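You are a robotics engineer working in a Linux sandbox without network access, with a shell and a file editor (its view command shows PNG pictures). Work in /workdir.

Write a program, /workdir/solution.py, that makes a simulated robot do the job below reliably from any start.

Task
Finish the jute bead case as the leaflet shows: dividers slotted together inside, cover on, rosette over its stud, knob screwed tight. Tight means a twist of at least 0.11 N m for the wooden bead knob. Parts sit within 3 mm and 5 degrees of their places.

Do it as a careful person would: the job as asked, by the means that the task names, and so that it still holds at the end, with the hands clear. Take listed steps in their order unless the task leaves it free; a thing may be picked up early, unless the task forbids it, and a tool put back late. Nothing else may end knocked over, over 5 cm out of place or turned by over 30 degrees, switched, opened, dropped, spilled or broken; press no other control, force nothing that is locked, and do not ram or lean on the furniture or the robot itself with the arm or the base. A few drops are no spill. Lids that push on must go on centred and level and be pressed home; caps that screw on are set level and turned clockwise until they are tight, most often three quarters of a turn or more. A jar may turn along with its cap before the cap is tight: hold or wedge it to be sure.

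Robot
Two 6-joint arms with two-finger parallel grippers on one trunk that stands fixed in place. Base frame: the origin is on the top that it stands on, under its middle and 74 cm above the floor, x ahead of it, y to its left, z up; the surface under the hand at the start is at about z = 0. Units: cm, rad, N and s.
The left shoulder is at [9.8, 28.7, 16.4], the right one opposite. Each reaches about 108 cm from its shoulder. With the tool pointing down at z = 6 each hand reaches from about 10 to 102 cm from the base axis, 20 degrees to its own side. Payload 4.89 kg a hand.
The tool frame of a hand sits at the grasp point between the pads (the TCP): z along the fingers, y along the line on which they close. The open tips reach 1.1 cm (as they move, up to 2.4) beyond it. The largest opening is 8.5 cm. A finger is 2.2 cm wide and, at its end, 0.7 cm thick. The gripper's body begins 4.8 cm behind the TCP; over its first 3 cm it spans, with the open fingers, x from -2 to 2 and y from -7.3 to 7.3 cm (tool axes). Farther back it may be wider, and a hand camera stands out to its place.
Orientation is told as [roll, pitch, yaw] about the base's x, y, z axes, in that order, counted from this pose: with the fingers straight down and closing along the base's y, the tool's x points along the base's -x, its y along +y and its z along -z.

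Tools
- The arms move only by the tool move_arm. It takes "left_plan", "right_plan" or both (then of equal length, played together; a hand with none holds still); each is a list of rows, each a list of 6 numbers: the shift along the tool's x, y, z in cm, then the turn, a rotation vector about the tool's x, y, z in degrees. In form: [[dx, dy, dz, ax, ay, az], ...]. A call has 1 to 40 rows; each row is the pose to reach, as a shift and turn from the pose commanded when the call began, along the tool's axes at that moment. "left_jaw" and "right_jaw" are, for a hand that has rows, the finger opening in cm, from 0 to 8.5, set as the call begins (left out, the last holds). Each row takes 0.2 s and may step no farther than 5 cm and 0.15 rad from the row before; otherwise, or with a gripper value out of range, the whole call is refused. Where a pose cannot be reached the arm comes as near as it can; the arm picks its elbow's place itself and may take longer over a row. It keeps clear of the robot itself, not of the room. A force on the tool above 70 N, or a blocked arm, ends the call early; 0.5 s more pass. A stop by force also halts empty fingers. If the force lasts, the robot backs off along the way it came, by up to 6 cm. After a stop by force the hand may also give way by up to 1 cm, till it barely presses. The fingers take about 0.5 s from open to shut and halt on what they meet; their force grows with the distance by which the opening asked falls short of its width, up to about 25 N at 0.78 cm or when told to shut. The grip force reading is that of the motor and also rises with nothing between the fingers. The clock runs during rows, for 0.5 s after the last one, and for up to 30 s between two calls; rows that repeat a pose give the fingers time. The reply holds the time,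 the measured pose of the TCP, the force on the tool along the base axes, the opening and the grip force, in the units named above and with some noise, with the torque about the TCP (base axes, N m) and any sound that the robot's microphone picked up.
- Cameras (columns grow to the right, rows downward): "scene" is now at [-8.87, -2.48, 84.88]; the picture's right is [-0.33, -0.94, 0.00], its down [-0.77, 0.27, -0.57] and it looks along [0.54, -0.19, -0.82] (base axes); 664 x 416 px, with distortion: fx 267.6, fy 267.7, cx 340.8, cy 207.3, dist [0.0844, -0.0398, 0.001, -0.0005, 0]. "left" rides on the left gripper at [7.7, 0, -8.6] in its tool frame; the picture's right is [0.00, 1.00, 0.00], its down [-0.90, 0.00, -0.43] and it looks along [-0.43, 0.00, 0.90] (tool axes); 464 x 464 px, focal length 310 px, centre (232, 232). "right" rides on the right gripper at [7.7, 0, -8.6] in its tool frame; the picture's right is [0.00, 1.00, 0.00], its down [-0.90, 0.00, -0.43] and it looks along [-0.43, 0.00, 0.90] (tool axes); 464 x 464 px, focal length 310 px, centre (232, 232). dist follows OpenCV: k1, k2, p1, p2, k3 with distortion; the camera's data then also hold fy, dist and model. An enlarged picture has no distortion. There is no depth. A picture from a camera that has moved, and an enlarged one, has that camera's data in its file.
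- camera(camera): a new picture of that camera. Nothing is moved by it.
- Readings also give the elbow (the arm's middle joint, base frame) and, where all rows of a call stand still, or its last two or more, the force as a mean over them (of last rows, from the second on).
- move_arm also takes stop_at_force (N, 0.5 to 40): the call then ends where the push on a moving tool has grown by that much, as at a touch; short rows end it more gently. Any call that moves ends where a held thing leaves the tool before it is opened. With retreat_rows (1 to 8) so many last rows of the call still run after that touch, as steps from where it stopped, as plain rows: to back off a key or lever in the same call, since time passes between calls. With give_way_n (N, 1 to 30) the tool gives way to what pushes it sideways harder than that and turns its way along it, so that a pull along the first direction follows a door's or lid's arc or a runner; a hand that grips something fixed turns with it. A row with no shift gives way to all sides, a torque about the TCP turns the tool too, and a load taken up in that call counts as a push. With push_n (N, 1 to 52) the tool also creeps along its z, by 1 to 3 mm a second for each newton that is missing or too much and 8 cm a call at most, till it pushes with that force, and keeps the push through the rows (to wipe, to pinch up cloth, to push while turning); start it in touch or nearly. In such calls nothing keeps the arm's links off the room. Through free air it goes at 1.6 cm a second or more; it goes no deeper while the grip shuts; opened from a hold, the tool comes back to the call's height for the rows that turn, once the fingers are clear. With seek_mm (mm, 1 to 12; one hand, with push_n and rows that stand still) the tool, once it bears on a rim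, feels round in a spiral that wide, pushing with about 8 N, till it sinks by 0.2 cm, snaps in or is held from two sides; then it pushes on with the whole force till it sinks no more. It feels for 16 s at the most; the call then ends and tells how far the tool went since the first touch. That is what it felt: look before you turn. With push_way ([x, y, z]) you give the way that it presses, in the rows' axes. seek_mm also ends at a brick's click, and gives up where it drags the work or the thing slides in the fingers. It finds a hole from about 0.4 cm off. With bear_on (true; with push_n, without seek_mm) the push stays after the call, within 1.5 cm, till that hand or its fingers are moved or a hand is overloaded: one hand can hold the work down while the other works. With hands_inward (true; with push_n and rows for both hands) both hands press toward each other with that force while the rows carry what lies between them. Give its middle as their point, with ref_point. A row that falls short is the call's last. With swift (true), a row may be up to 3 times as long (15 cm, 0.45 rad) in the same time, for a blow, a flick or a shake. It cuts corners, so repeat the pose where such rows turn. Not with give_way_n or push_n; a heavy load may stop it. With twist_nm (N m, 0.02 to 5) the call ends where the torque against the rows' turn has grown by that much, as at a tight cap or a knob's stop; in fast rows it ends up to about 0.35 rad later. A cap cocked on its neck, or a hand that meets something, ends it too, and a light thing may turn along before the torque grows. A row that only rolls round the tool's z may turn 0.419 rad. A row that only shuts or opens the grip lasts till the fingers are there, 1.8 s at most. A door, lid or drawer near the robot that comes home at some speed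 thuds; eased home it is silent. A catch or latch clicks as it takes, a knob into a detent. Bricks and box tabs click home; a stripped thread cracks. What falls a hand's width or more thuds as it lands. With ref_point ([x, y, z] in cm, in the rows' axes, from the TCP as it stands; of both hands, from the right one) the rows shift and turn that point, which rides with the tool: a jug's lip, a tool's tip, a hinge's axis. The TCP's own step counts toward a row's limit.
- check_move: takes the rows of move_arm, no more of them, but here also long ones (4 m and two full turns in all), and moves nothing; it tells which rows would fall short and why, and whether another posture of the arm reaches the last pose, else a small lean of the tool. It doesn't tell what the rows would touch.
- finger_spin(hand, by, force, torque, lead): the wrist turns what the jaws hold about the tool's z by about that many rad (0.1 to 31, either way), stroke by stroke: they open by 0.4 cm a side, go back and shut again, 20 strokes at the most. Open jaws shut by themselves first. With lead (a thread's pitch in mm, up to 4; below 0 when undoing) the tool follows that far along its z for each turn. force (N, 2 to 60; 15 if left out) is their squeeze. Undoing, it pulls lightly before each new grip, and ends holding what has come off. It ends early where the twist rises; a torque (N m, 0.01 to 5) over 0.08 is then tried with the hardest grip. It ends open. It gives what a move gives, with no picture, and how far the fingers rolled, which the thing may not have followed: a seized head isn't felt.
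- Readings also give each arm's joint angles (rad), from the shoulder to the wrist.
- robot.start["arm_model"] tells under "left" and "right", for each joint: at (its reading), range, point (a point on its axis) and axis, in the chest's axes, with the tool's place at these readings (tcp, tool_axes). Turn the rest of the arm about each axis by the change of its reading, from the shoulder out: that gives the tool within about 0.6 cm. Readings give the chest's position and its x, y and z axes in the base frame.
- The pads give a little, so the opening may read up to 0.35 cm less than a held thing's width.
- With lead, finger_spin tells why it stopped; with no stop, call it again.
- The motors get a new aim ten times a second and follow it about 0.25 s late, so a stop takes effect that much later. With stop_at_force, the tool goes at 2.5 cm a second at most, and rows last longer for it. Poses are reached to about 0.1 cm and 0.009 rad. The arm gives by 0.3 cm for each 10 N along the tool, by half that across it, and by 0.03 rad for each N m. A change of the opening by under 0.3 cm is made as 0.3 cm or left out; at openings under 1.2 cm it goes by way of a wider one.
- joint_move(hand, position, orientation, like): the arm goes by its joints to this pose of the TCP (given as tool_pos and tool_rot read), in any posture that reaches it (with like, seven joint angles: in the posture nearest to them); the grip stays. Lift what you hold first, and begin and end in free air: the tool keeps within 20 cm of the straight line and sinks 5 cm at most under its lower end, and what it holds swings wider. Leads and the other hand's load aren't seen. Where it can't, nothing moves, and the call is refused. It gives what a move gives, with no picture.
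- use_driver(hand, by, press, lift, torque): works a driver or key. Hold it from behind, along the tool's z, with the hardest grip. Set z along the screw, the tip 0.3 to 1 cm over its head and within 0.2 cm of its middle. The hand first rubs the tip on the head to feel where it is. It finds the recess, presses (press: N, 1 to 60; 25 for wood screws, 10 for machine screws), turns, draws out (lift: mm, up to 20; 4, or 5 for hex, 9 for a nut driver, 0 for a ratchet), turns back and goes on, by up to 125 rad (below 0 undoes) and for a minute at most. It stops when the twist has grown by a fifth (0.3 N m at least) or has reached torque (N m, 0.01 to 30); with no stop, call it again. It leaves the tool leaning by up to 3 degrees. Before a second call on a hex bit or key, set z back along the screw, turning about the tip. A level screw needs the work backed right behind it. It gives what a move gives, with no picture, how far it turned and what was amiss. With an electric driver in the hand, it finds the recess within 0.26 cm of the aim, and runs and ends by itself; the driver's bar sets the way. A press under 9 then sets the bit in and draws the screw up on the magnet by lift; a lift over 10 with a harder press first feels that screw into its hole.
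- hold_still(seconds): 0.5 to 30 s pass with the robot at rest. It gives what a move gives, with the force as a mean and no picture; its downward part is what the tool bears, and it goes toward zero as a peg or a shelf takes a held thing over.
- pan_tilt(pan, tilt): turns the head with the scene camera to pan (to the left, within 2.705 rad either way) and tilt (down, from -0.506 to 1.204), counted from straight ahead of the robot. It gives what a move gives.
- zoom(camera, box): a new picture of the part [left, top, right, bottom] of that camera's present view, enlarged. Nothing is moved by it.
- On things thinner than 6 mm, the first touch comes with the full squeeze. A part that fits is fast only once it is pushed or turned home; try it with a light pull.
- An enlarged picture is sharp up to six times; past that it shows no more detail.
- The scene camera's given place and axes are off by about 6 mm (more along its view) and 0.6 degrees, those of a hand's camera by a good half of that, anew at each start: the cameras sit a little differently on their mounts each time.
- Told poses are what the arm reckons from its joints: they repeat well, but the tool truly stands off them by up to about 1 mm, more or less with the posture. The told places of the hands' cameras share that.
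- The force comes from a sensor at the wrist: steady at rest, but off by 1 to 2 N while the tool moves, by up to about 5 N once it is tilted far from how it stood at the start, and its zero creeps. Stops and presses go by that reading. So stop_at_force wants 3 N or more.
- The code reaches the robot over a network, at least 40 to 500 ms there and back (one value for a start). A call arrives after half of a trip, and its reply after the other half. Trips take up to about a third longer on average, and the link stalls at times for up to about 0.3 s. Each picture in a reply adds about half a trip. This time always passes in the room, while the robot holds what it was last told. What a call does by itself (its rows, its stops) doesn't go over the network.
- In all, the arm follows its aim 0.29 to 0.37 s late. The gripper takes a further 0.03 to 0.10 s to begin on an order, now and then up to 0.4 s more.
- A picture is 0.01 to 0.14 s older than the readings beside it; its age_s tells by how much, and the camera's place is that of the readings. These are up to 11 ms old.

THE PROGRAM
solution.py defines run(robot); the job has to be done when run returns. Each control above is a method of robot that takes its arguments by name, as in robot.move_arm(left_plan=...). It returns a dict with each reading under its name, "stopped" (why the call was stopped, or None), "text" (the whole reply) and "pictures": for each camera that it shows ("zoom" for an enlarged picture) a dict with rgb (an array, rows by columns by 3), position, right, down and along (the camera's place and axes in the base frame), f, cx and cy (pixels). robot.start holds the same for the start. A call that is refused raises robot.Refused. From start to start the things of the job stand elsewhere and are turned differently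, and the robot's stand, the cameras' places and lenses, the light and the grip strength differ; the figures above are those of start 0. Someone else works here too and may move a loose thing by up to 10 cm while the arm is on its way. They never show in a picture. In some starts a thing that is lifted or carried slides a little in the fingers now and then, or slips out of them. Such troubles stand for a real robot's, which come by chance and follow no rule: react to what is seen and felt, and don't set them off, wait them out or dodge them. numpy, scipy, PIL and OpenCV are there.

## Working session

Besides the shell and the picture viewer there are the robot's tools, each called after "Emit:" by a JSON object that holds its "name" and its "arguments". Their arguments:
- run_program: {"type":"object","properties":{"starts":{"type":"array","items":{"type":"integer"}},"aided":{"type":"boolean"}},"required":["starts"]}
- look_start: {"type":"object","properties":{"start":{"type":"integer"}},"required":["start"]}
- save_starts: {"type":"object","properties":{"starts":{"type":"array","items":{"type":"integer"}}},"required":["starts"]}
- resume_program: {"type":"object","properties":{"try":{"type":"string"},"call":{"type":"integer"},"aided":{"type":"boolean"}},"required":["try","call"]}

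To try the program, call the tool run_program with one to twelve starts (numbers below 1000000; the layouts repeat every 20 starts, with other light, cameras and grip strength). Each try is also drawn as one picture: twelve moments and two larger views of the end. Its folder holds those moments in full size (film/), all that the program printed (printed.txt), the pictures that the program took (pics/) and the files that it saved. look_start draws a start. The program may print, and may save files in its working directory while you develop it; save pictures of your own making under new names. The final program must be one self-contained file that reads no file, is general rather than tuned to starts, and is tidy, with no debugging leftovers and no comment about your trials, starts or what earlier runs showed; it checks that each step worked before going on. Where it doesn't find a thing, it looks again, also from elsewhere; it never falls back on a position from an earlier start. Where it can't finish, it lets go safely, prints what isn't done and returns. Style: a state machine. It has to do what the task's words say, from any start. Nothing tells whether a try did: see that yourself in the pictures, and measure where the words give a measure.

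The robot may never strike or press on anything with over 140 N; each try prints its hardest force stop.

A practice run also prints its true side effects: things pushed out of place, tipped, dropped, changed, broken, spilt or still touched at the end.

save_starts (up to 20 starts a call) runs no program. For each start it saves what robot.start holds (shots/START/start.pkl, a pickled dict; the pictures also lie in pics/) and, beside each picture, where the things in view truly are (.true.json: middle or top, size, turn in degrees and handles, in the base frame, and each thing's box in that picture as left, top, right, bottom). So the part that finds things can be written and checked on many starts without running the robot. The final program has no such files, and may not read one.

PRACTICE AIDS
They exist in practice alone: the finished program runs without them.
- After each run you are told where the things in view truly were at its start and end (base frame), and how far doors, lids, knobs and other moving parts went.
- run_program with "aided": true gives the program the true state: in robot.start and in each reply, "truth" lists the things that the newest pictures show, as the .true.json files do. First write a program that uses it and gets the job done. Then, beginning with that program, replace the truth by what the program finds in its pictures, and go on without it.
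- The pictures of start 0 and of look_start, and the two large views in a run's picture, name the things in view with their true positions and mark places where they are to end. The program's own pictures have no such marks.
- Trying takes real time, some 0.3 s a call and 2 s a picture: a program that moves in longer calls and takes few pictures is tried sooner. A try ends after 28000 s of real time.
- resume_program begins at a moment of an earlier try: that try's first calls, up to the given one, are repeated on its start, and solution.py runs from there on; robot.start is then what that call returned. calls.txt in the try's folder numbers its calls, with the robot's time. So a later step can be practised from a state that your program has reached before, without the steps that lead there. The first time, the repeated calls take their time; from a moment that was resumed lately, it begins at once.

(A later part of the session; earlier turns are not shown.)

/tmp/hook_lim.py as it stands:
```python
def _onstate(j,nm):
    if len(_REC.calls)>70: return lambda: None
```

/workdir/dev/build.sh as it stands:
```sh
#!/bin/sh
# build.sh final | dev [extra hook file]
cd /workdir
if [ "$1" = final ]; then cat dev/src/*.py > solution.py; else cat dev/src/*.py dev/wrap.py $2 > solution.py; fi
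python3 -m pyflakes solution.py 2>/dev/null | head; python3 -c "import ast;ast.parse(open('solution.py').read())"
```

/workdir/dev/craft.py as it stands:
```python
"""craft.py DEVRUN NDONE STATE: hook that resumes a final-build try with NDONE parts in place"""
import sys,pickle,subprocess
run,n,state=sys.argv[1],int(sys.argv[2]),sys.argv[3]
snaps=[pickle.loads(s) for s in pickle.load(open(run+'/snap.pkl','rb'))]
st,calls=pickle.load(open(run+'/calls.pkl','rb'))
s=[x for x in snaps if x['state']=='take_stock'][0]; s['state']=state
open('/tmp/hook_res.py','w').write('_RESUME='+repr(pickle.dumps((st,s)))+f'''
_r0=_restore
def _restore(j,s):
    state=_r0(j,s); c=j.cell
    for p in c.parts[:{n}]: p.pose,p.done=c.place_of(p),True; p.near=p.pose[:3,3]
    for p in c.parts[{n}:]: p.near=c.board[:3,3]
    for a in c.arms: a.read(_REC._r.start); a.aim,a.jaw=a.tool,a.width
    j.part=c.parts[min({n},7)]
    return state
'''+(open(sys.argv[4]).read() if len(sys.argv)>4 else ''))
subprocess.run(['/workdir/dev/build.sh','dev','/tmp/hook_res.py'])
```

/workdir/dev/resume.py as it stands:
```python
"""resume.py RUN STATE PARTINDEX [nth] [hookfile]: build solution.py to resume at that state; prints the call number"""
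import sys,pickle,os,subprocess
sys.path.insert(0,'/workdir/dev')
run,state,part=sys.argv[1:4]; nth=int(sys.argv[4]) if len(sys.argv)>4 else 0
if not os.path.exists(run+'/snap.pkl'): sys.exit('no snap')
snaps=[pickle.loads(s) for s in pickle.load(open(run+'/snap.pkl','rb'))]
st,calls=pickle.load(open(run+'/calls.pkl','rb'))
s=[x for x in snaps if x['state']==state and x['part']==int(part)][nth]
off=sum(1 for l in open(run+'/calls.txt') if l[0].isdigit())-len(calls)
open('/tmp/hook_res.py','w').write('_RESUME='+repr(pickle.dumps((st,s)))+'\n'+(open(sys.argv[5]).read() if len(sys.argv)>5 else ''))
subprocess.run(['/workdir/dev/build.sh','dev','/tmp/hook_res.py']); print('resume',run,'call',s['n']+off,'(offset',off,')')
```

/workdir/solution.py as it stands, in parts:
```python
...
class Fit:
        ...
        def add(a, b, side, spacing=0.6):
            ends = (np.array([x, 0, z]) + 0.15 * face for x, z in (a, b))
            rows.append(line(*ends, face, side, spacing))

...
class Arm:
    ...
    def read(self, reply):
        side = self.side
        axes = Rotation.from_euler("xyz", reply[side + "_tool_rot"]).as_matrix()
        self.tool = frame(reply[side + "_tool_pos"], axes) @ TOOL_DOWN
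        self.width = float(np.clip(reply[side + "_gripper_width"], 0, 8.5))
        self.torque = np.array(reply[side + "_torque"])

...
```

View /workdir/runs/066_start114/film.png

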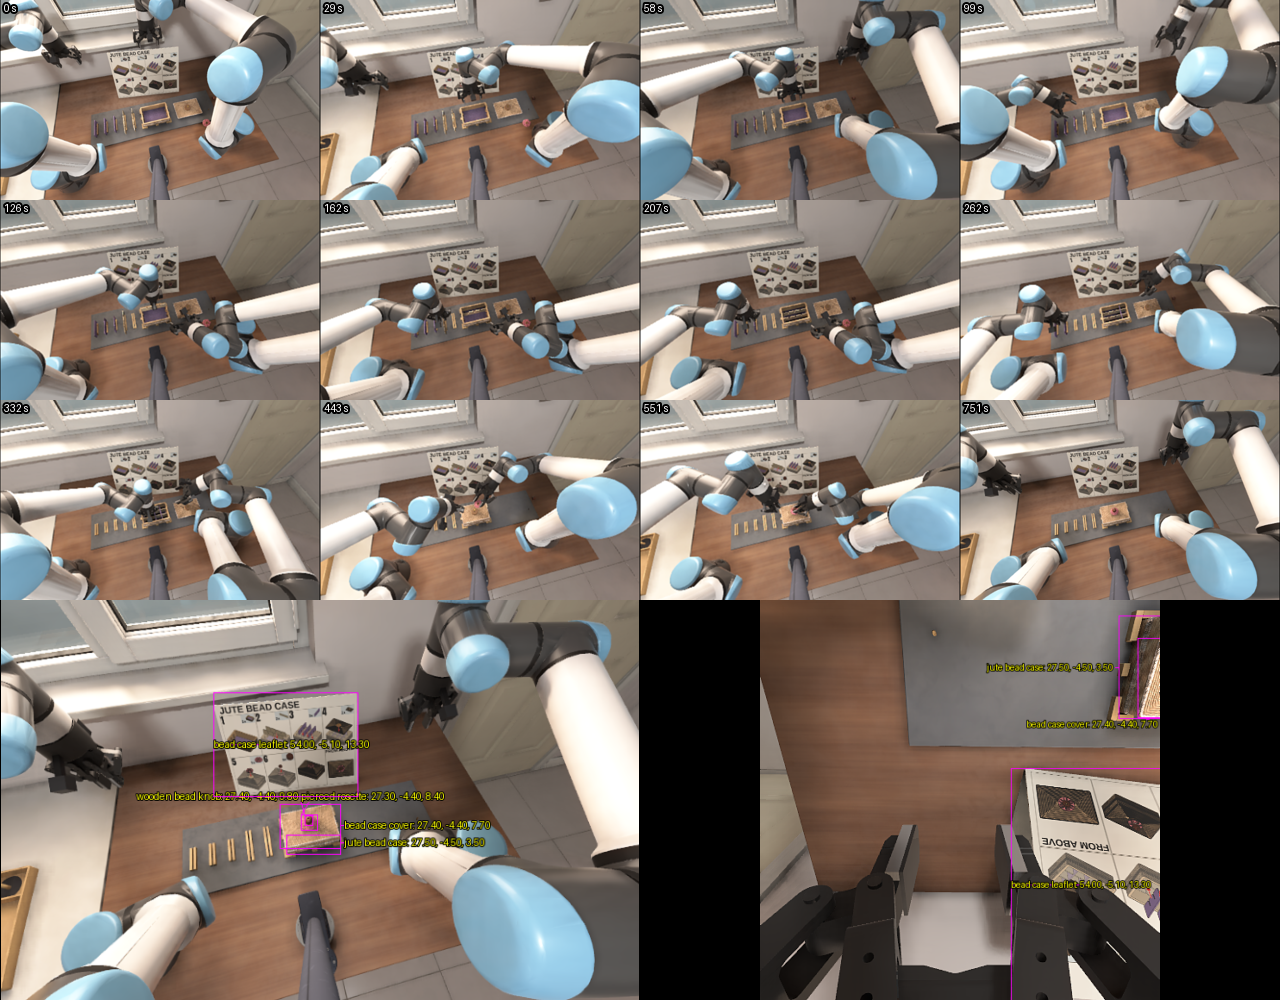

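Emit:
{"name": "run_program", "arguments": {"starts": [117,118,119,120,121,122,123,124,139,142,154,156], "aided": false}}

```text
start 117: the program ran to its end; ended at 648 s after 287 calls; force stops 0; side effects: none; picture: runs/067_start117/film.png
truly, at the start (base frame, cm): long card divider middle [32.5, 14.0, 2.8], turned 0.0 degrees; long card divider middle [32.5, 19.5, 2.8], turned 0.0 degrees; short card divider middle [32.5, 25.0, 2.8], turned 0.0 degrees; short card divider middle [32.5, 30.5, 2.8], turned 0.0 degrees; short card divider middle [32.5, 36.0, 2.8], turned 0.0 degrees; bead case cover middle [32.5, -21.0, 3.2], turned -90.0 degrees; pierced rosette middle [21.1, -39.2, 1.1], turned 84.0 degrees; wooden bead knob middle [42.9, -23.7, 1.9], turned 149.0 degrees; bead case leaflet middle [58.7, -4.5, 13.3], turned -84.0 degrees; jute bead case middle [32.5, 0.5, 3.5], turned -90.0 degrees; project board middle [32.5, 0.5, 1.4], turned -90.0 degrees
truly, at the end (base frame, cm): long card divider middle [34.2, 0.5, 3.3], turned -91.0 degrees; long card divider middle [30.8, 0.5, 3.3], turned -91.0 degrees; short card divider middle [32.4, -3.3, 3.3], turned 1.0 degrees; short card divider middle [32.4, 0.5, 3.3], turned 0.0 degrees; short card divider middle [32.5, 4.3, 3.3], turned 0.0 degrees; bead case cover middle [32.5, 0.5, 7.7], turned -90.0 degrees; pierced rosette middle [32.5, 0.4, 8.3], turned -4.0 degrees; wooden bead knob middle [32.5, 0.5, 9.8], turned 117.0 degrees
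The long divider is seen 0.3 mm and 0.6 degrees from its place.
The long divider is seen 0.7 mm and 0.5 degrees from its place.
The short divider is seen 0.4 mm and 0.7 degrees from its place.
The short divider is seen 0.9 mm and 0.5 degrees from its place.
The short divider is seen 0.2 mm and 0.6 degrees from its place.
The cover is seen 1.9 mm and 2.0 degrees from its place.
The rosette is seen 2.6 mm and 0.6 degrees from its place.
The knob has been tightened to 0.16 N m.
The knob is seen 0.6 mm and 0.4 degrees from its place.
The bead case is finished.

start 118: the program ran to its end; ended at 647 s after 281 calls; force stops 0; side effects: none; picture: runs/067_start118/film.png
truly, at the start (base frame, cm): long card divider middle [32.5, 14.0, 2.8], turned 0.0 degrees; long card divider middle [32.5, 19.5, 2.8], turned 0.0 degrees; short card divider middle [32.5, 25.0, 2.8], turned 0.0 degrees; short card divider middle [32.5, 30.5, 2.8], turned 0.0 degrees; short card divider middle [32.5, 36.0, 2.8], turned 0.0 degrees; bead case cover middle [33.8, -18.4, 3.2], turned -151.0 degrees; pierced rosette middle [23.0, -35.0, 1.4], turned -175.0 degrees; wooden bead knob middle [39.1, -34.1, 1.9], turned 46.0 degrees; bead case leaflet middle [59.3, 4.0, 13.3], turned -86.0 degrees; jute bead case middle [32.5, 0.5, 3.5], turned -90.0 degrees; project board middle [32.5, 0.5, 1.4], turned -90.0 degrees
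truly, at the end (base frame, cm): long card divider middle [34.1, 0.5, 3.3], turned -90.0 degrees; long card divider middle [30.7, 0.5, 3.3], turned -90.0 degrees; short card divider middle [32.4, -3.3, 3.3], turned 1.0 degrees; short card divider middle [32.4, 0.6, 3.3], turned 0.0 degrees; short card divider middle [32.5, 4.3, 3.3], turned 0.0 degrees; bead case cover middle [32.5, 0.5, 7.7], turned -90.0 degrees; pierced rosette middle [32.5, 0.5, 8.3], turned 151.0 degrees; wooden bead knob middle [32.5, 0.5, 9.8], turned 18.0 degrees
The long divider is seen 0.7 mm and 0.6 degrees from its place.
The long divider is seen 0.6 mm and 1.0 degrees from its place.
The short divider is seen 0.4 mm and 0.5 degrees from its place.
The short divider is seen 0.7 mm and 0.7 degrees from its place.
The short divider is seen 0.7 mm and 0.4 degrees from its place.
The cover is seen 0.8 mm and 0.8 degrees from its place.
The rosette is seen 1.0 mm and 2.5 degrees from its place.
The knob has been tightened to 0.16 N m.
The knob is seen 0.7 mm and 0.9 degrees from its place.
The bead case is finished.

start 119: the program ran to its end; ended at 733 s after 341 calls; force stops 0; side effects: none; picture: runs/067_start119/film.png
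truly, at the start (base frame, cm): long card divider middle [32.5, 14.0, 2.8], turned 0.0 degrees; long card divider middle [32.5, 19.5, 2.8], turned 0.0 degrees; short card divider middle [32.5, 25.0, 2.8], turned 0.0 degrees; short card divider middle [32.5, 30.5, 2.8], turned 0.0 degrees; short card divider middle [32.5, 36.0, 2.8], turned 0.0 degrees; bead case cover middle [36.0, -20.2, 3.2], turned -105.0 degrees; pierced rosette middle [9.8, -27.1, 0.5], turned 133.0 degrees; wooden bead knob middle [44.6, -32.6, 1.4], turned 165.0 degrees; bead case leaflet middle [56.4, 1.3, 13.3], turned -86.0 degrees; jute bead case middle [32.5, 0.5, 3.5], turned -90.0 degrees; project board middle [32.5, 0.5, 1.4], turned -90.0 degrees
truly, at the end (base frame, cm): long card divider middle [34.2, 0.5, 3.3], turned -89.0 degrees; long card divider middle [30.8, 0.5, 3.3], turned -90.0 degrees; short card divider middle [32.5, -3.3, 3.3], turned 0.0 degrees; short card divider middle [32.5, 0.5, 3.3], turned 0.0 degrees; short card divider middle [32.5, 4.3, 3.3], turned 0.0 degrees; bead case cover middle [32.5, 0.5, 7.7], turned -89.0 degrees; pierced rosette middle [32.5, 0.5, 8.3], turned 63.0 degrees; wooden bead knob middle [32.5, 0.5, 9.8], turned 107.0 degrees; light switch rocker middle [73.5, -52.0, 45.3], turned to 7.0 degrees (shut -7.0, open 7.0)
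truly, parts that move: light switch rocker turns from -7 (shut) to 7 (open) degrees: 7 at the start, 7 to 7 on the way, 7 at the end
Setback: the long divider slipped out of the left hand
Setback: the long divider slipped out of the left hand
The long divider is seen 1.2 mm and 0.4 degrees from its place.
Setback: the long divider is not seen in the hand
The long divider is seen 0.4 mm and 0.2 degrees from its place.
The short divider is seen 0.9 mm and 0.4 degrees from its place.
The short divider is seen 1.0 mm and 0.7 degrees from its place.
The short divider is seen 0.9 mm and 0.5 degrees from its place.
The cover is seen 1.0 mm and 0.3 degrees from its place.
The rosette is seen 1.3 mm and 1.2 degrees from its place.
The knob has been tightened to 0.16 N m.
The knob is seen 0.5 mm and 1.3 degrees from its place.
The bead case is finished.

start 120: the program ran to its end; ended at 687 s after 288 calls; force stops 0; side effects: none; picture: runs/067_start120/film.png
truly, at the start (base frame, cm): long card divider middle [32.5, 14.0, 2.8], turned 0.0 degrees; long card divider middle [32.5, 19.5, 2.8], turned 0.0 degrees; short card divider middle [32.5, 25.0, 2.8], turned 0.0 degrees; short card divider middle [32.5, 30.5, 2.8], turned 0.0 degrees; short card divider middle [32.5, 36.0, 2.8], turned 0.0 degrees; bead case cover middle [37.9, -20.2, 3.2], turned -102.0 degrees; pierced rosette middle [22.3, -39.0, 1.2], turned 59.0 degrees; wooden bead knob middle [44.6, -36.6, 1.4], turned -9.0 degrees; bead case leaflet middle [59.7, 2.4, 13.3], turned -90.0 degrees; jute bead case middle [32.5, 0.5, 3.5], turned -90.0 degrees; project board middle [32.5, 0.5, 1.4], turned -90.0 degrees
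truly, at the end (base frame, cm): long card divider middle [34.2, 0.5, 3.3], turned -90.0 degrees; long card divider middle [30.8, 0.5, 3.3], turned -90.0 degrees; short card divider middle [32.4, -3.3, 3.3], turned 0.0 degrees; short card divider middle [32.5, 0.5, 3.3], turned 0.0 degrees; short card divider middle [32.5, 4.3, 3.3], turned 0.0 degrees; bead case cover middle [32.5, 0.6, 7.7], turned -89.0 degrees; pierced rosette middle [32.4, 0.6, 8.3], turned -7.0 degrees; wooden bead knob middle [32.5, 0.6, 9.8], turned -12.0 degrees
The long divider is seen 0.7 mm and 0.5 degrees from its place.
The long divider is seen 0.0 mm and 0.3 degrees from its place.
The short divider is seen 0.5 mm and 0.6 degrees from its place.
The short divider is seen 0.7 mm and 0.6 degrees from its place.
The short divider is seen 0.3 mm and 0.6 degrees from its place.
The cover is seen 0.8 mm and 0.2 degrees from its place.
The rosette is seen 2.2 mm and 0.9 degrees from its place.
The knob has been tightened to 0.16 N m.
The knob is seen 1.2 mm and 0.6 degrees from its place.
The bead case is finished.

start 121: the program ran to its end; ended at 659 s after 287 calls; force stops 0; side effects: none; picture: runs/067_start121/film.png
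truly, at the start (base frame, cm): long card divider middle [32.5, 14.0, 2.8], turned 0.0 degrees; long card divider middle [32.5, 19.5, 2.8], turned 0.0 degrees; short card divider middle [32.5, 25.0, 2.8], turned 0.0 degrees; short card divider middle [32.5, 30.5, 2.8], turned 0.0 degrees; short card divider middle [32.5, 36.0, 2.8], turned 0.0 degrees; bead case cover middle [32.5, -21.0, 3.2], turned -90.0 degrees; pierced rosette middle [21.3, -26.3, 1.3], turned -94.0 degrees; wooden bead knob middle [21.7, -12.9, 1.9], turned 97.0 degrees; bead case leaflet middle [58.9, 0.6, 13.3], turned -98.0 degrees; jute bead case middle [32.5, 0.5, 3.5], turned -90.0 degrees; project board middle [32.5, 0.5, 1.4], turned -90.0 degrees
truly, at the end (base frame, cm): long card divider middle [34.2, 0.6, 3.3], turned -89.0 degrees; long card divider middle [30.8, 0.6, 3.3], turned -89.0 degrees; short card divider middle [32.5, -3.3, 3.3], turned 0.0 degrees; short card divider middle [32.5, 0.6, 3.3], turned 0.0 degrees; short card divider middle [32.5, 4.4, 3.3], turned 1.0 degrees; bead case cover middle [32.5, 0.5, 7.7], turned -89.0 degrees; pierced rosette middle [32.6, 0.6, 8.3], turned -120.0 degrees; wooden bead knob middle [32.5, 0.5, 9.8], turned 26.0 degrees
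The long divider is seen 0.3 mm and 0.5 degrees from its place.
The long divider is seen 1.2 mm and 0.4 degrees from its place.
The short divider is seen 0.2 mm and 0.4 degrees from its place.
The short divider is seen 1.2 mm and 0.8 degrees from its place.
The short divider is seen 1.0 mm and 0.8 degrees from its place.
The cover is seen 0.7 mm and 0.2 degrees from its place.
The rosette is seen 1.2 mm and 2.2 degrees from its place.
The knob has been tightened to 0.16 N m.
The knob is seen 1.2 mm and 1.4 degrees from its place.
The bead case is finished.

start 122: the program ran to its end; ended at 771 s after 289 calls; force stops 0; side effects: none; picture: runs/067_start122/film.png
truly, at the start (base frame, cm): long card divider middle [32.5, 9.0, 2.8], turned 0.0 degrees; long card divider middle [32.5, 14.5, 2.8], turned 0.0 degrees; short card divider middle [32.5, 20.0, 2.8], turned 0.0 degrees; short card divider middle [32.5, 25.5, 2.8], turned 0.0 degrees; short card divider middle [32.5, 31.0, 2.8], turned 0.0 degrees; bead case cover middle [32.5, -26.0, 3.2], turned -90.0 degrees; pierced rosette middle [21.3, -38.6, 1.3], turned -51.0 degrees; wooden bead knob middle [19.1, -29.5, 1.1], turned 86.0 degrees; bead case leaflet middle [59.3, -6.5, 13.3], turned -100.0 degrees; jute bead case middle [32.5, -4.5, 3.5], turned -90.0 degrees; project board middle [32.5, -4.5, 1.4], turned -90.0 degrees
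truly, at the end (base frame, cm): long card divider middle [34.2, -4.6, 3.3], turned -90.0 degrees; long card divider middle [30.8, -4.6, 3.3], turned -90.0 degrees; short card divider middle [32.5, -8.3, 3.3], turned 0.0 degrees; short card divider middle [32.5, -4.5, 3.3], turned 0.0 degrees; short card divider middle [32.5, -0.7, 3.3], turned 0.0 degrees; bead case cover middle [32.5, -4.6, 7.7], turned -89.0 degrees; pierced rosette middle [32.5, -4.6, 8.3], turned -111.0 degrees; wooden bead knob middle [32.5, -4.6, 9.8], turned 70.0 degrees; jute bead case middle [32.5, -4.5, 3.5], turned -90.0 degrees; bead case leaflet middle [59.3, -6.5, 13.3], turned -100.0 degrees
The long divider is seen 0.8 mm and 0.3 degrees from its place.
Setback: the long divider is not seen in the hand
The long divider is seen 0.8 mm and 0.1 degrees from its place.
The short divider is seen 0.3 mm and 0.5 degrees from its place.
The short divider is seen 0.3 mm and 0.2 degrees from its place.
The short divider is seen 0.2 mm and 0.4 degrees from its place.
The cover is seen 0.3 mm and 0.3 degrees from its place.
The rosette is seen 1.1 mm and 1.1 degrees from its place.
The knob has been tightened to 0.16 N m.
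The knob is seen 0.7 mm and 1.3 degrees from its place.
The bead case is finished.

start 123: the program ran to its end; ended at 674 s after 289 calls; force stops 0; side effects: none; picture: runs/067_start123/film.png
truly, at the start (base frame, cm): long card divider middle [32.5, 14.0, 2.8], turned 0.0 degrees; long card divider middle [32.5, 19.5, 2.8], turned 0.0 degrees; short card divider middle [32.5, 25.0, 2.8], turned 0.0 degrees; short card divider middle [32.5, 30.5, 2.8], turned 0.0 degrees; short card divider middle [32.5, 36.0, 2.8], turned 0.0 degrees; bead case cover middle [34.3, -19.8, 3.2], turned 76.0 degrees; pierced rosette middle [12.5, -25.4, 0.5], turned 142.0 degrees; wooden bead knob middle [44.7, -32.8, 1.4], turned -113.0 degrees; bead case leaflet middle [58.4, 0.7, 13.3], turned -98.0 degrees; jute bead case middle [32.5, 0.5, 3.5], turned -90.0 degrees; project board middle [32.5, 0.5, 1.4], turned -90.0 degrees
truly, at the end (base frame, cm): long card divider middle [34.2, 0.5, 3.3], turned -90.0 degrees; long card divider middle [30.8, 0.5, 3.3], turned -90.0 degrees; short card divider middle [32.5, -3.3, 3.3], turned 0.0 degrees; short card divider middle [32.5, 0.5, 3.3], turned 0.0 degrees; short card divider middle [32.6, 4.3, 3.3], turned 0.0 degrees; bead case cover middle [32.5, 0.5, 7.7], turned 90.0 degrees; pierced rosette middle [32.5, 0.5, 8.3], turned 116.0 degrees; wooden bead knob middle [32.5, 0.5, 9.8], turned -89.0 degrees
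The long divider is seen 0.9 mm and 0.8 degrees from its place.
The long divider is seen 0.2 mm and 0.5 degrees from its place.
The short divider is seen 0.5 mm and 0.5 degrees from its place.
The short divider is seen 0.6 mm and 0.6 degrees from its place.
The short divider is seen 0.5 mm and 0.7 degrees from its place.
The cover is seen 1.2 mm and 0.2 degrees from its place.
The rosette is seen 1.8 mm and 1.9 degrees from its place.
The knob has been tightened to 0.16 N m.
The knob is seen 0.8 mm and 1.1 degrees from its place.
The bead case is finished.

start 124: the program ran to its end; ended at 656 s after 285 calls; force stops 0; side effects: none; picture: runs/067_start124/film.png
truly, at the start (base frame, cm): long card divider middle [27.5, 19.0, 2.8], turned 0.0 degrees; long card divider middle [27.5, 24.5, 2.8], turned 0.0 degrees; short card divider middle [27.5, 30.0, 2.8], turned 0.0 degrees; short card divider middle [27.5, 35.5, 2.8], turned 0.0 degrees; short card divider middle [27.5, 41.0, 2.8], turned 0.0 degrees; bead case cover middle [31.4, -15.3, 3.2], turned 2.0 degrees; pierced rosette middle [17.1, -29.6, 1.4], turned -71.0 degrees; wooden bead knob middle [35.8, -29.2, 1.9], turned 99.0 degrees; bead case leaflet middle [51.4, 6.7, 13.3], turned -90.0 degrees; jute bead case middle [27.5, 5.5, 3.5], turned -90.0 degrees; project board middle [27.5, 5.5, 1.4], turned -90.0 degrees
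truly, at the end (base frame, cm): long card divider middle [29.2, 5.5, 3.3], turned -90.0 degrees; long card divider middle [25.8, 5.5, 3.3], turned -90.0 degrees; short card divider middle [27.5, 1.7, 3.3], turned 0.0 degrees; short card divider middle [27.5, 5.5, 3.3], turned -1.0 degrees; short card divider middle [27.5, 9.3, 3.3], turned 0.0 degrees; bead case cover middle [27.5, 5.6, 7.7], turned 91.0 degrees; pierced rosette middle [27.5, 5.5, 8.3], turned -123.0 degrees; wooden bead knob middle [27.5, 5.6, 9.8], turned 63.0 degrees; light switch rocker middle [68.5, -47.0, 45.3], turned to 7.0 degrees (shut -7.0, open 7.0); bead case leaflet middle [51.4, 6.7, 13.3], turned -90.0 degrees; jute bead case middle [27.5, 5.6, 3.5], turned -90.0 degrees; project board middle [27.5, 5.5, 1.4], turned -90.0 degrees
truly, parts that move: light switch rocker turns from -7 (shut) to 7 (open) degrees: 7 at the start, 7 to 7 on the way, 7 at the end
The long divider is seen 0.3 mm and 0.2 degrees from its place.
The long divider is seen 0.6 mm and 0.5 degrees from its place.
The short divider is seen 0.7 mm and 0.6 degrees from its place.
The short divider is seen 0.4 mm and 0.9 degrees from its place.
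The short divider is seen 0.4 mm and 0.7 degrees from its place.
The cover is seen 1.1 mm and 0.8 degrees from its place.
The rosette is seen 1.0 mm and 1.0 degrees from its place.
The knob has been tightened to 0.16 N m.
The knob is seen 0.8 mm and 1.1 degrees from its place.
The bead case is finished.

start 139: the program ran to its end; ended at 856 s after 361 calls; force stops 0; side effects: none; picture: runs/067_start139/film.png
truly, at the start (base frame, cm): long card divider middle [32.5, 14.0, 2.8], turned 0.0 degrees; long card divider middle [32.5, 19.5, 2.8], turned 0.0 degrees; short card divider middle [32.5, 25.0, 2.8], turned 0.0 degrees; short card divider middle [32.5, 30.5, 2.8], turned 0.0 degrees; short card divider middle [32.5, 36.0, 2.8], turned 0.0 degrees; bead case cover middle [36.0, -20.2, 3.2], turned -105.0 degrees; pierced rosette middle [9.8, -27.1, 0.5], turned 133.0 degrees; wooden bead knob middle [44.6, -32.6, 1.4], turned 165.0 degrees; bead case leaflet middle [56.4, 1.3, 13.3], turned -86.0 degrees; jute bead case middle [32.5, 0.5, 3.5], turned -90.0 degrees; project board middle [32.5, 0.5, 1.4], turned -90.0 degrees
truly, at the end (base frame, cm): long card divider middle [34.2, 0.5, 3.3], turned -90.0 degrees; long card divider middle [30.7, 0.5, 3.3], turned -90.0 degrees; short card divider middle [32.4, -3.3, 3.3], turned 0.0 degrees; short card divider middle [32.4, 0.5, 3.3], turned 0.0 degrees; short card divider middle [32.5, 4.3, 3.3], turned 0.0 degrees; bead case cover middle [32.5, 0.5, 7.7], turned -89.0 degrees; pierced rosette middle [32.5, 0.6, 8.3], turned 53.0 degrees; wooden bead knob middle [32.5, 0.5, 9.8], turned -82.0 degrees; light switch rocker middle [73.5, -52.0, 45.3], turned to 7.0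 degrees (shut -7.0, open 7.0)
truly, parts that move: light switch rocker turns from -7 (shut) to 7 (open) degrees: 7 at the start, 7 to 7 on the way, 7 at the end
The long divider is seen 0.9 mm and 0.8 degrees from its place.
The long divider is seen 0.8 mm and 0.6 degrees from its place.
The short divider is seen 0.7 mm and 0.5 degrees from its place.
The short divider is seen 0.6 mm and 0.6 degrees from its place.
Setback: the short divider slipped out of the left hand
Setback: the short divider slipped out of the left hand
The short divider is seen 0.2 mm and 0.8 degrees from its place.
The cover is seen 0.8 mm and 0.3 degrees from its place.
The rosette is seen 0.7 mm and 1.3 degrees from its place.
Setback: the knob slipped out of the right hand
The knob has been tightened to 0.16 N m.
The knob is seen 0.6 mm and 0.6 degrees from its place.
The bead case is finished.

start 142: the program ran to its end; ended at 791 s after 335 calls; force stops 0; side effects: none; picture: runs/067_start142/film.png
truly, at the start (base frame, cm): long card divider middle [32.5, 9.0, 2.8], turned 0.0 degrees; long card divider middle [32.5, 14.5, 2.8], turned 0.0 degrees; short card divider middle [32.5, 20.0, 2.8], turned 0.0 degrees; short card divider middle [32.5, 25.5, 2.8], turned 0.0 degrees; short card divider middle [32.5, 31.0, 2.8], turned 0.0 degrees; bead case cover middle [32.5, -26.0, 3.2], turned -90.0 degrees; pierced rosette middle [21.3, -38.6, 1.3], turned -51.0 degrees; wooden bead knob middle [19.1, -29.5, 1.1], turned 86.0 degrees; bead case leaflet middle [59.3, -6.5, 13.3], turned -100.0 degrees; jute bead case middle [32.5, -4.5, 3.5], turned -90.0 degrees
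truly, at the end (base frame, cm): long card divider middle [34.2, -4.4, 3.3], turned -89.0 degrees; long card divider middle [30.8, -4.4, 3.3], turned -89.0 degrees; short card divider middle [32.5, -8.2, 3.3], turned 1.0 degrees; short card divider middle [32.5, -4.4, 3.3], turned 1.0 degrees; short card divider middle [32.5, -0.6, 3.3], turned 1.0 degrees; bead case cover middle [32.5, -4.4, 7.7], turned -89.0 degrees; pierced rosette middle [32.5, -4.5, 8.3], turned -124.0 degrees; wooden bead knob middle [32.5, -4.4, 9.8], turned 45.0 degrees; jute bead case middle [32.5, -4.5, 3.5], turned -89.0 degrees; bead case leaflet middle [59.3, -6.5, 13.3], turned -100.0 degrees
The long divider is seen 0.4 mm and 0.7 degrees from its place.
Setback: the long divider is not seen in the hand
The long divider is seen 0.7 mm and 0.4 degrees from its place.
The short divider is seen 0.5 mm and 0.3 degrees from its place.
The short divider is seen 0.5 mm and 0.2 degrees from its place.
Setback: the short divider slipped out of the left hand
The short divider is seen 1.2 mm and 0.5 degrees from its place.
The cover is seen 0.5 mm and 0.5 degrees from its place.
The rosette is seen 2.0 mm and 1.1 degrees from its place.
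The knob has been tightened to 0.16 N m.
The knob is seen 0.9 mm and 0.6 degrees from its place.
The bead case is finished.

start 154: the program ran to its end; ended at 751 s after 319 calls; force stops 0; side effects: none; picture: runs/067_start154/film.png
truly, at the start (base frame, cm): long card divider middle [27.5, 9.0, 2.8], turned 0.0 degrees; long card divider middle [27.5, 14.5, 2.8], turned 0.0 degrees; short card divider middle [27.5, 20.0, 2.8], turned 0.0 degrees; short card divider middle [27.5, 25.5, 2.8], turned 0.0 degrees; short card divider middle [27.5, 31.0, 2.8], turned 0.0 degrees; bead case cover middle [27.5, -26.0, 3.2], turned -90.0 degrees; pierced rosette middle [15.3, -34.4, 1.1], turned -4.0 degrees; wooden bead knob middle [30.7, -46.0, 1.1], turned 174.0 degrees; bead case leaflet middle [54.0, -5.1, 13.3], turned -97.0 degrees; jute bead case middle [27.5, -4.5, 3.5], turned -90.0 degrees; project board middle [27.5, -4.5, 1.4], turned -90.0 degrees
truly, at the end (base frame, cm): long card divider middle [29.2, -4.5, 3.3], turned -90.0 degrees; long card divider middle [25.8, -4.5, 3.3], turned -90.0 degrees; short card divider middle [27.5, -8.3, 3.3], turned 0.0 degrees; short card divider middle [27.5, -4.5, 3.3], turned -1.0 degrees; short card divider middle [27.6, -0.7, 3.3], turned 0.0 degrees; bead case cover middle [27.5, -4.4, 7.7], turned -90.0 degrees; pierced rosette middle [27.5, -4.4, 8.3], turned -125.0 degrees; wooden bead knob middle [27.5, -4.4, 9.8], turned -178.0 degrees; bead case leaflet middle [54.0, -5.1, 13.3], turned -97.0 degrees; jute bead case middle [27.5, -4.4, 3.5], turned -90.0 degrees
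The long divider is seen 0.6 mm and 0.2 degrees from its place.
The long divider is seen 0.6 mm and 0.2 degrees from its place.
The short divider is seen 0.5 mm and 0.3 degrees from its place.
The short divider is seen 0.9 mm and 0.7 degrees from its place.
The short divider is seen 0.9 mm and 0.1 degrees from its place.
The cover is seen 0.5 mm and 0.1 degrees from its place.
Setback: the rosette has shifted in the hand
The rosette is seen 0.5 mm and 1.5 degrees from its place.
Setback: the knob stuck 1.0 cm over its seat
The knob has been tightened to 0.16 N m.
The knob is seen 1.0 mm and 1.1 degrees from its place.
The bead case is finished.

start 156: the program ran to its end; ended at 642 s after 281 calls; force stops 0; side effects: none; picture: runs/067_start156/film.png
truly, at the start (base frame, cm): long card divider middle [32.5, 4.0, 2.8], turned 0.0 degrees; long card divider middle [32.5, 9.5, 2.8], turned 0.0 degrees; short card divider middle [32.5, 15.0, 2.8], turned 0.0 degrees; short card divider middle [32.5, 20.5, 2.8], turned 0.0 degrees; short card divider middle [32.5, 26.0, 2.8], turned 0.0 degrees; bead case cover middle [34.1, -25.7, 3.2], turned -178.0 degrees; wooden bead knob middle [38.1, -42.1, 1.9], turned 92.0 degrees; bead case leaflet middle [58.8, -15.7, 13.3], turned -90.0 degrees
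truly, at the end (base frame, cm): long card divider middle [34.2, -9.4, 3.3], turned -90.0 degrees; long card divider middle [30.8, -9.5, 3.3], turned -90.0 degrees; short card divider middle [32.5, -13.3, 3.3], turned 1.0 degrees; short card divider middle [32.5, -9.4, 3.3], turned 0.0 degrees; short card divider middle [32.5, -5.6, 3.3], turned 0.0 degrees; bead case cover middle [32.5, -9.4, 7.7], turned -89.0 degrees; pierced rosette middle [32.5, -9.4, 8.3], turned 97.0 degrees; wooden bead knob middle [32.5, -9.4, 9.8], turned 110.0 degrees; bead case leaflet middle [58.8, -15.7, 13.3], turned -90.0 degrees; jute bead case middle [32.5, -9.4, 3.5], turned -89.0 degrees; project board middle [32.5, -9.5, 1.4], turned -90.0 degrees
The long divider is seen 0.8 mm and 0.4 degrees from its place.
The long divider is seen 0.7 mm and 0.2 degrees from its place.
The short divider is seen 0.6 mm and 0.7 degrees from its place.
The short divider is seen 0.4 mm and 0.5 degrees from its place.
The short divider is seen 0.5 mm and 0.3 degrees from its place.
The cover is seen 1.1 mm and 0.8 degrees from its place.
The rosette is seen 1.5 mm and 0.4 degrees from its place.
The knob has been tightened to 0.16 N m.
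The knob is seen 1.1 mm and 0.7 degrees from its place.
The bead case is finished.
```

```bash
cd /workdir && python3 - <<'E'
import ast,re,collections,tokenize
src=open('solution.py').read()
t=ast.parse(src)
names=collections.Counter(tok.string for tok in tokenize.generate_tokens(open('solution.py').readline) if tok.type==tokenize.NAME)
defs=set()
for n in ast.walk(t):
    if isinstance(n,(ast.FunctionDef,ast.ClassDef)): defs.add(n.name)
    if isinstance(n,ast.Name) and isinstance(n.ctx,ast.Store): defs.add(n.id)
    if isinstance(n,ast.Attribute) and isinstance(n.ctx,ast.Store): defs.add(n.attr)
    if isinstance(n,ast.arg): defs.add(n.arg)
print('used once:',[d for d in sorted(defs) if names[d]<2 and len(re.findall(r'\b'+d+r'\b',src))<2])
loads={n.attr for n in ast.walk(t) if isinstance(n,ast.Attribute) and isinstance(n.ctx,ast.Load)}
print('attrs never read:',{n.attr for n in ast.walk(t) if isinstance(n,ast.Attribute) and isinstance(n.ctx,ast.Store)}-loads)
E
grep -n -i "trial\|start [0-9]\|earlier run\|debug\|todo\|tried\|/tmp\|save\|imwrite\|sleep" solution.py; sed -n 1,10p solution.py; python3 dev/craft.py runs/058_start99 8 review /tmp/hook_lim.py; md5sum solution.py
```

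```text
used once: []
attrs never read: {'jaw', 'torque'}
"""Finish the jute bead case: dividers, cover, rosette and knob, in the leaflet's order.

Parts are found by fitting edge models to the hand cameras' pictures. A state machine takes
each part through find, grasp, carry, align, insert and check, and goes back to an earlier
state whenever a picture or a reading shows that a step has not worked.

Lengths are in cm. A pose is a 4 x 4 matrix; a box is the matrix that maps the cube
[-1, 1]^3 onto it. Most functions take stacks of them.
"""
import itertools
310a56ece95a5025ac5954259858acd7  solution.py
```

Emit:
{"name": "resume_program", "arguments": {"try": "runs/049_start99", "call": 318, "aided": true}}

```text
start 99: the program ran to its end; ended at 765 s after 18 calls; force stops 0; side effects: none; picture: runs/068_start99/film.png
truly, at the start (base frame, cm): long card divider middle [32.5, 14.0, 2.8], turned 0.0 degrees; long card divider middle [32.5, 19.5, 2.8], turned 0.0 degrees; short card divider middle [32.5, 25.0, 2.8], turned 0.0 degrees; short card divider middle [32.5, 30.5, 2.8], turned 0.0 degrees; short card divider middle [32.5, 36.0, 2.8], turned 0.0 degrees; bead case cover middle [36.0, -20.2, 3.2], turned -105.0 degrees; pierced rosette middle [9.8, -27.1, 0.5], turned 133.0 degrees; wooden bead knob middle [44.6, -32.6, 1.4], turned 165.0 degrees; bead case leaflet middle [56.4, 1.3, 13.3], turned -86.0 degrees; jute bead case middle [32.5, 0.5, 3.5], turned -90.0 degrees; project board middle [32.5, 0.5, 1.4], turned -90.0 degrees
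truly, at the end (base frame, cm): bead case cover middle [32.5, 0.6, 7.7], turned -89.0 degrees; pierced rosette middle [31.8, 0.3, 8.3], turned 52.0 degrees; wooden bead knob middle [32.5, 0.6, 9.8], turned -163.0 degrees
setbacks 1 | Not done: rosette.
```

```bash
cd /workdir && grep -n "\.jaw\b\|\.torque\b" dev/src/*.py dev/wrap.py dev/craft.py dev/resume.py; cat dev/src/50_cell.py
```

```text
dev/src/40_arm.py:36:        self.aim, self.jaw = self.tool, self.width
dev/src/40_arm.py:60:        self.torque = np.array(reply[side + "_torque"])
dev/src/40_arm.py:168:            self.jaw = options[self.side + "_jaw"] = float(jaw)
dev/wrap.py:28:      arms=[dict(mount=a.mount,cast=a.cast,aim=a.aim,jaw=a.jaw,tool=a.tool,width=a.width,part=ix(a.part),grip=a.grip,grasp=g(a.grasp),least_width=a.least_width) for a in c.arms]))
dev/craft.py:13:    for a in c.arms: a.read(_REC._r.start); a.aim,a.jaw=a.tool,a.width

# --------------------------------------------------------- both arms among the known things

BOARD = board_boxes()
TABLE = box((-20, 70), (-85, 85), (-6, 0))
BACKGROUND = box((34, 90), (-100, 100), (-6, 100))  # behind the case: wall, sills and shelves
MAST = box((-12, 7), (-7, 7), (0, 100))
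UNSEEN_BOARD = box((10, 70), (-85, 85), (0, 8))
UNSEEN_LEAFLET = np.array([box((42, 70), (-45, 45), (0, 14)), box((48, 70), (-45, 45), (0, 27))])
LOW_THINGS = 6.8  # nothing on the board is higher, until the cover is on
MARGIN = 0.5


def lowest(boxes):
    return (boxes[..., 2, 3] - np.abs(boxes[..., 2, :3]).sum(-1)).min(-1)


class Cell:
    def __init__(self, robot):
        self.arms = [Arm(robot, "left"), Arm(robot, "right")]
        self.stands = np.array([shift(*arm.base[:2]) @ box((-7, 7), (-7, 7), (0, 23))
                                for arm in self.arms])
        self.board = self.leaflet = None
        self.parts = kit()
        *_, self.cover, _, self.knob = self.parts

    def other(self, arm):
        return self.arms[arm is self.arms[0]]

    @property
    def fixtures(self):
        return np.array([shift(27 if self.board is None else self.board[0, 3]) @ BACKGROUND, MAST])

    def nearest_first(self, point):
        return sorted(self.arms, key=lambda arm: norm(arm.base[:2] - point[:2]))

    def place_of(self, part):
        return (part.on.pose if part.on else self.board) @ part.place

    def twins(self, part):
        """The other parts of the same kind that are not in their places."""
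        return [twin for twin in self.parts
                if twin.kind is part.kind and twin is not part and not twin.done]

    def things(self, without=(), leaflet=True):
        """The boxes of all that is known to lie or stand on the table."""
        boxes = [TABLE[None]]
        if self.board is not None:
            boxes.append(self.board @ BOARD)
        if leaflet and self.leaflet is not None:
            boxes.append(self.leaflet @ LEAFLET.boxes)
        return np.concatenate(boxes + [part.pose @ part.kind.shape.boxes for part in self.parts
                                       if part.pose is not None and part not in without])

    def slide_board(self, motion):
        """Note that the board has moved, and all that lies on it."""
        onto_board = inv(self.board @ BOARD[0])
        for part in self.parts:
            if part.pose is not None and (np.abs(onto_board @ part.pose)[:2, 3] < 1).all():
                part.pose = motion @ part.pose
        self.board = motion @ self.board

    def may_rest(self, part, poses, slack):
        """At which poses the part lies on something, in nothing, and not where another one is."""
        boxes = part.kind.shape.boxes
        others = [other for other in self.parts if other is not part and other.pose is not None]
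        solid = self.things([each for each in self.parts if each.kind is not LID or each is part])
        solid = solid[norm(solid[:, :3, :3], axis=1)[:, :2].max(1) > 0.31]  # but for stud and peg
        cores = poses[:, None] @ boxes @ np.diag([0.7, 0.7, 0.7, 1])
        good = clearance(cores, solid, 0) > -slack
        lowered = (shift(z=-0.3 - slack) @ poses[good])[:, None] @ boxes
        good[good] = clearance(lowered, self.things([part], leaflet=False), 0.1) < 0
        for other in others:
            if other.kind in DIVIDERS:
                local = inv(other.pose) @ poses
                within = np.abs(local[:, :3, 3]) < np.diag(other.kind.shape.boxes[0])[:3] + 0.5
                good &= ~(within.all(1) & (np.abs(local[:, 1, 1]) > 0.9))
        return good

    def open_spots(self, near):
        """Places on the table or the board to put a part; the most open and nearest come first."""
        x, y = combos(range(18, 46, 3), range(-40, 41, 4))
        on_board = carry(inv(self.board), np.stack([x, y, 0 * x], 1))
        off_edge = (np.abs(on_board) - np.diag(BOARD[0])[:3])[:, :2].max(1)
        spots = shift(x, y, BOARD_TOP * (off_edge < 0))
        around = np.concatenate([self.things()[2:], self.stands, self.fixtures])
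        room = clearance(spots[:, None] @ box((-1, 1), (-1, 1), (0, 2)), around, 9)
        merit = np.minimum(room, np.abs(off_edge) + 3) - norm(spots[:, :3, 3] - near, axis=1) / 15
        return spots[np.argsort(-merit)]

    def ways_out(self, part):
        """Level directions in which the part can slide to open ground; the best come first."""
        boxes = shift(z=0.3) @ part.pose @ part.kind.shape.boxes @ np.diag([1, 1, 0.85, 1])
        around = np.concatenate([self.things([part]), self.stands, self.fixtures])
        around = around[around[:, 2, 3] + np.abs(around[:, 2, :3]).sum(1) > lowest(boxes)]
        lengthwise = unit(part.pose[:3, 0] * (1, 1, 0) + 1e-6 * X)
        ways = turn(Z, np.arange(0, 360, 5))[:, :3, :3] @ lengthwise
        lengths = np.arange(1, 16)[:, None]
        shifts = frame(lengths[..., None] * ways).reshape(-1, 1, 4, 4)
        room = clearance(shifts @ boxes, around, 1.5).reshape(len(lengths), -1)
        free = np.cumprod(room > min(clearance(boxes[None], around)[0], 0) - 0.05, 0)
        merit = (free * (room + 3 - lengths / 30)).max(0)
        return ways[np.argsort(-merit)[:free[1].sum()]][:24:2]

    def gaps(self, arm, tools, hand=None, without=(), alone=False):
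        """How much room the arm has at each tool pose; -inf where the pose is out of reach."""
        links, _, able = arm.posture(tools)
        gaps = np.full(len(tools), -np.inf)
        if not able.any():
            return gaps
        links, hand = links[able], tools[able, None] @ (arm.hand_boxes() if hand is None else hand)
        room = [self.things(without), self.fixtures]
        room += [[UNSEEN_BOARD]] if self.board is None else []
        room += [UNSEEN_LEAFLET] if self.leaflet is None else []
        found = [clearance(hand, np.concatenate(room + [self.stands])),
                 clearance(links[:, 1:], np.concatenate(room)), clearance(hand, links[:, :1]) + 0.5]
        if not alone:
            both = np.concatenate([links, hand], 1)
            found.append(clearance(both, self.other(arm).body(), 4) - 1)
        gaps[able] = np.min(found, 0)
        return gaps

    def route(self, arm, start, goal, hand):
        """A clear way to the goal: up as far as needed, across and down. None if there is none.

        Near its ends the way may be as tight as they are, except against the other arm.
        """
        ends = np.array([start, goal])
        near = norm(goal[:2, 3] - start[:2, 3]) < 4
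        leaving = min(self.gaps(arm, ends[:1], hand)[0] - 0.1, MARGIN)
        arriving = min(self.gaps(arm, ends[1:], hand, alone=True)[0] - 0.1, MARGIN)
        bottoms = lowest(ends[:, None] @ hand)
        heights = np.maximum(bottoms.min(), [0] * int(near) + [LOW_THINGS, 11.5, 17, 24, 31])
        for height, long_way in itertools.product(np.unique(heights), (False, True)):
            up, over = shift(z=np.maximum(height - bottoms, 0)) @ ends
            rise, fall = straight(start, up), straight(over, goal)
            across = arm.arc(up, over, long_way)
            if np.abs(np.diff(arm.posture(np.concatenate([rise, across, fall]))[1])).max() > 1:
                continue
            legs = ((fall, arriving), (rise, leaving),
                    (across, min(leaving, arriving) if near else MARGIN))
            if all(self.gaps(arm, poses, hand).min() > least for poses, least in legs):
                return np.concatenate([rise, rise[-1:], across[2::3], [over], fall])
        return None

    def travel(self, arm, goals, opening=None, onward=None):
        """Go to the first of the goals to which there is a way, and tell which one that was.

        onward holds, for each goal, a pose that the arm has to be able to reach from there.
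        """
        hand, other = arm.bulk(opening), self.other(arm)
        for first_park in (None, arm) if other.part else (None, other, arm):
            if first_park and not self.park(first_park):
                continue
            for index, (goal, end) in enumerate(zip(goals, goals if onward is None else onward)):
                poses = self.route(arm, arm.aim, goal, hand)
                if poses is not None and arm.reaches(poses, end):
                    if not arm.follow(poses, opening):
                        raise Setback(f"the {arm.side} arm was stopped on its way")
                    return index
        return None

    def park(self, arm):
        """Draw the arm back to its own side, if need be sideways first; tell if it has moved."""
        home, hand = tool_pose((36, 0.85 * arm.base[1], 33)), arm.bulk()
        if norm(difference(arm.tool, home)) < 1:
            return False
        tight = min(self.gaps(arm, arm.aim[None])[0] - 0.1, MARGIN)
        ways = [0 * Y, np.sign(arm.base[1]) * Y, -arm.aim[:3, 2], -X, X]
        for distance, way in itertools.product((8, 16), ways):
            escape = straight(arm.aim, frame(distance * way) @ arm.aim, 2)
            if self.gaps(arm, escape).min() > tight:
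                onward = self.route(arm, escape[-1], home, hand)
                if onward is not None and arm.reaches(np.concatenate([escape, onward])):
                    return arm.follow(np.concatenate([escape, onward]))
        return False

    def shoot(self, arm, point=None, radius=0.0, without=()):
        screens = np.concatenate([arm.body(False)[:-1], self.other(arm).body(False)])
        shot = Shot(arm.picture(point, radius), arm.mount, arm.cast, screens)
        return shot.expect(self.things(without))

    def viewpoints(self, arm, point, distance):
        """Tool poses that have the point in view; the present one is the first if it does."""
        yaw, pitch, u, v = combos(range(-165, 181, 15), range(-45, 46, 15), (-0.3, 0, 0.3),
                                  (-0.35, -0.1))
        tools = tool_pose((0, 0, 0), yaw, pitch)
        cameras = tools @ arm.lens
        rays = unit(np.einsum("nij,nj->ni", cameras[:, :3, :3], np.stack([u, v, u * 0 + 1], 1)))
        tools[:, :3, 3] = point - distance * rays - cameras[:, :3, 3]
        x, y, z = carry(inv(arm.aim @ arm.lens), np.array([point]))[0]
        if 0.8 < z / distance < 1.2 and abs(x) < 0.4 * z and -0.45 * z < y < 0.03 * z:
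            tools = np.concatenate([[arm.aim], tools])
        return tools

    def look(self, arm, points, radius, distance, unlike=(), apart=30, without=(), face=None):
        """Take a picture of the points along a clear line of sight that differs from those of
        the other eyes. None if the arm finds no such place."""
        middle, other = np.mean(points, 0), self.other(arm)
        tools = self.viewpoints(arm, middle, distance)
        eyes = (tools @ arm.lens)[:, :3, 3]
        rays = unit(middle - eyes)
        step = difference(arm.aim, tools)
        costs = norm(step[:, :3], axis=1) / 12 + norm(step[:, 3:], axis=1) + lean_of(tools) / 50
        costs += np.maximum(degrees_between(rays, -Z) - 55, 0) / 2
        if face is not None:
            costs += 20 * np.maximum(0.5 - np.abs(rays @ face), 0)
        for eye in unlike:
            costs += np.maximum(apart - degrees_between(rays, middle - eye), 0) / 2
        hidden = np.zeros((len(eyes), len(points)), bool)
        for solid in np.concatenate([self.things(without), other.body(False)]):
            hidden |= ray_depth(eyes[:, None], points - eyes[:, None], solid) < 0.97
        order = np.argsort(costs + 12 * hidden.mean(1))
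        keep_free = np.concatenate(shift(z=[-6, 3] if other.part else [0])[:, None] @ other.body())
        for batch in np.array_split(order, 8):
            goals = tools[batch[self.gaps(arm, tools[batch]) > 1.5]]
            goals = goals[clearance(goals[:, None] @ arm.hand_boxes(), keep_free, 4) > 3]
            if not len(goals):
                continue
            if np.allclose(goals[0], arm.aim) or self.travel(arm, goals[:24:4]) is not None:
                return self.shoot(arm, middle, radius, without)
        return None

    def views(self, points, radius, distance, count, without=(), face=None, unlike=()):
        """Pictures of the points from different sides, by the nearer hand if it can."""
        shots = []
        for arm in self.nearest_first(np.mean(points, 0)):
            while len(shots) < count and not arm.part:
                eyes = [*unlike, *(shot.eye for shot in shots)]
                shot = self.look(arm, points, radius, distance, eyes, 45, without, face)
                if not shot:
                    break
                shots.append(shot)
        return shots
```

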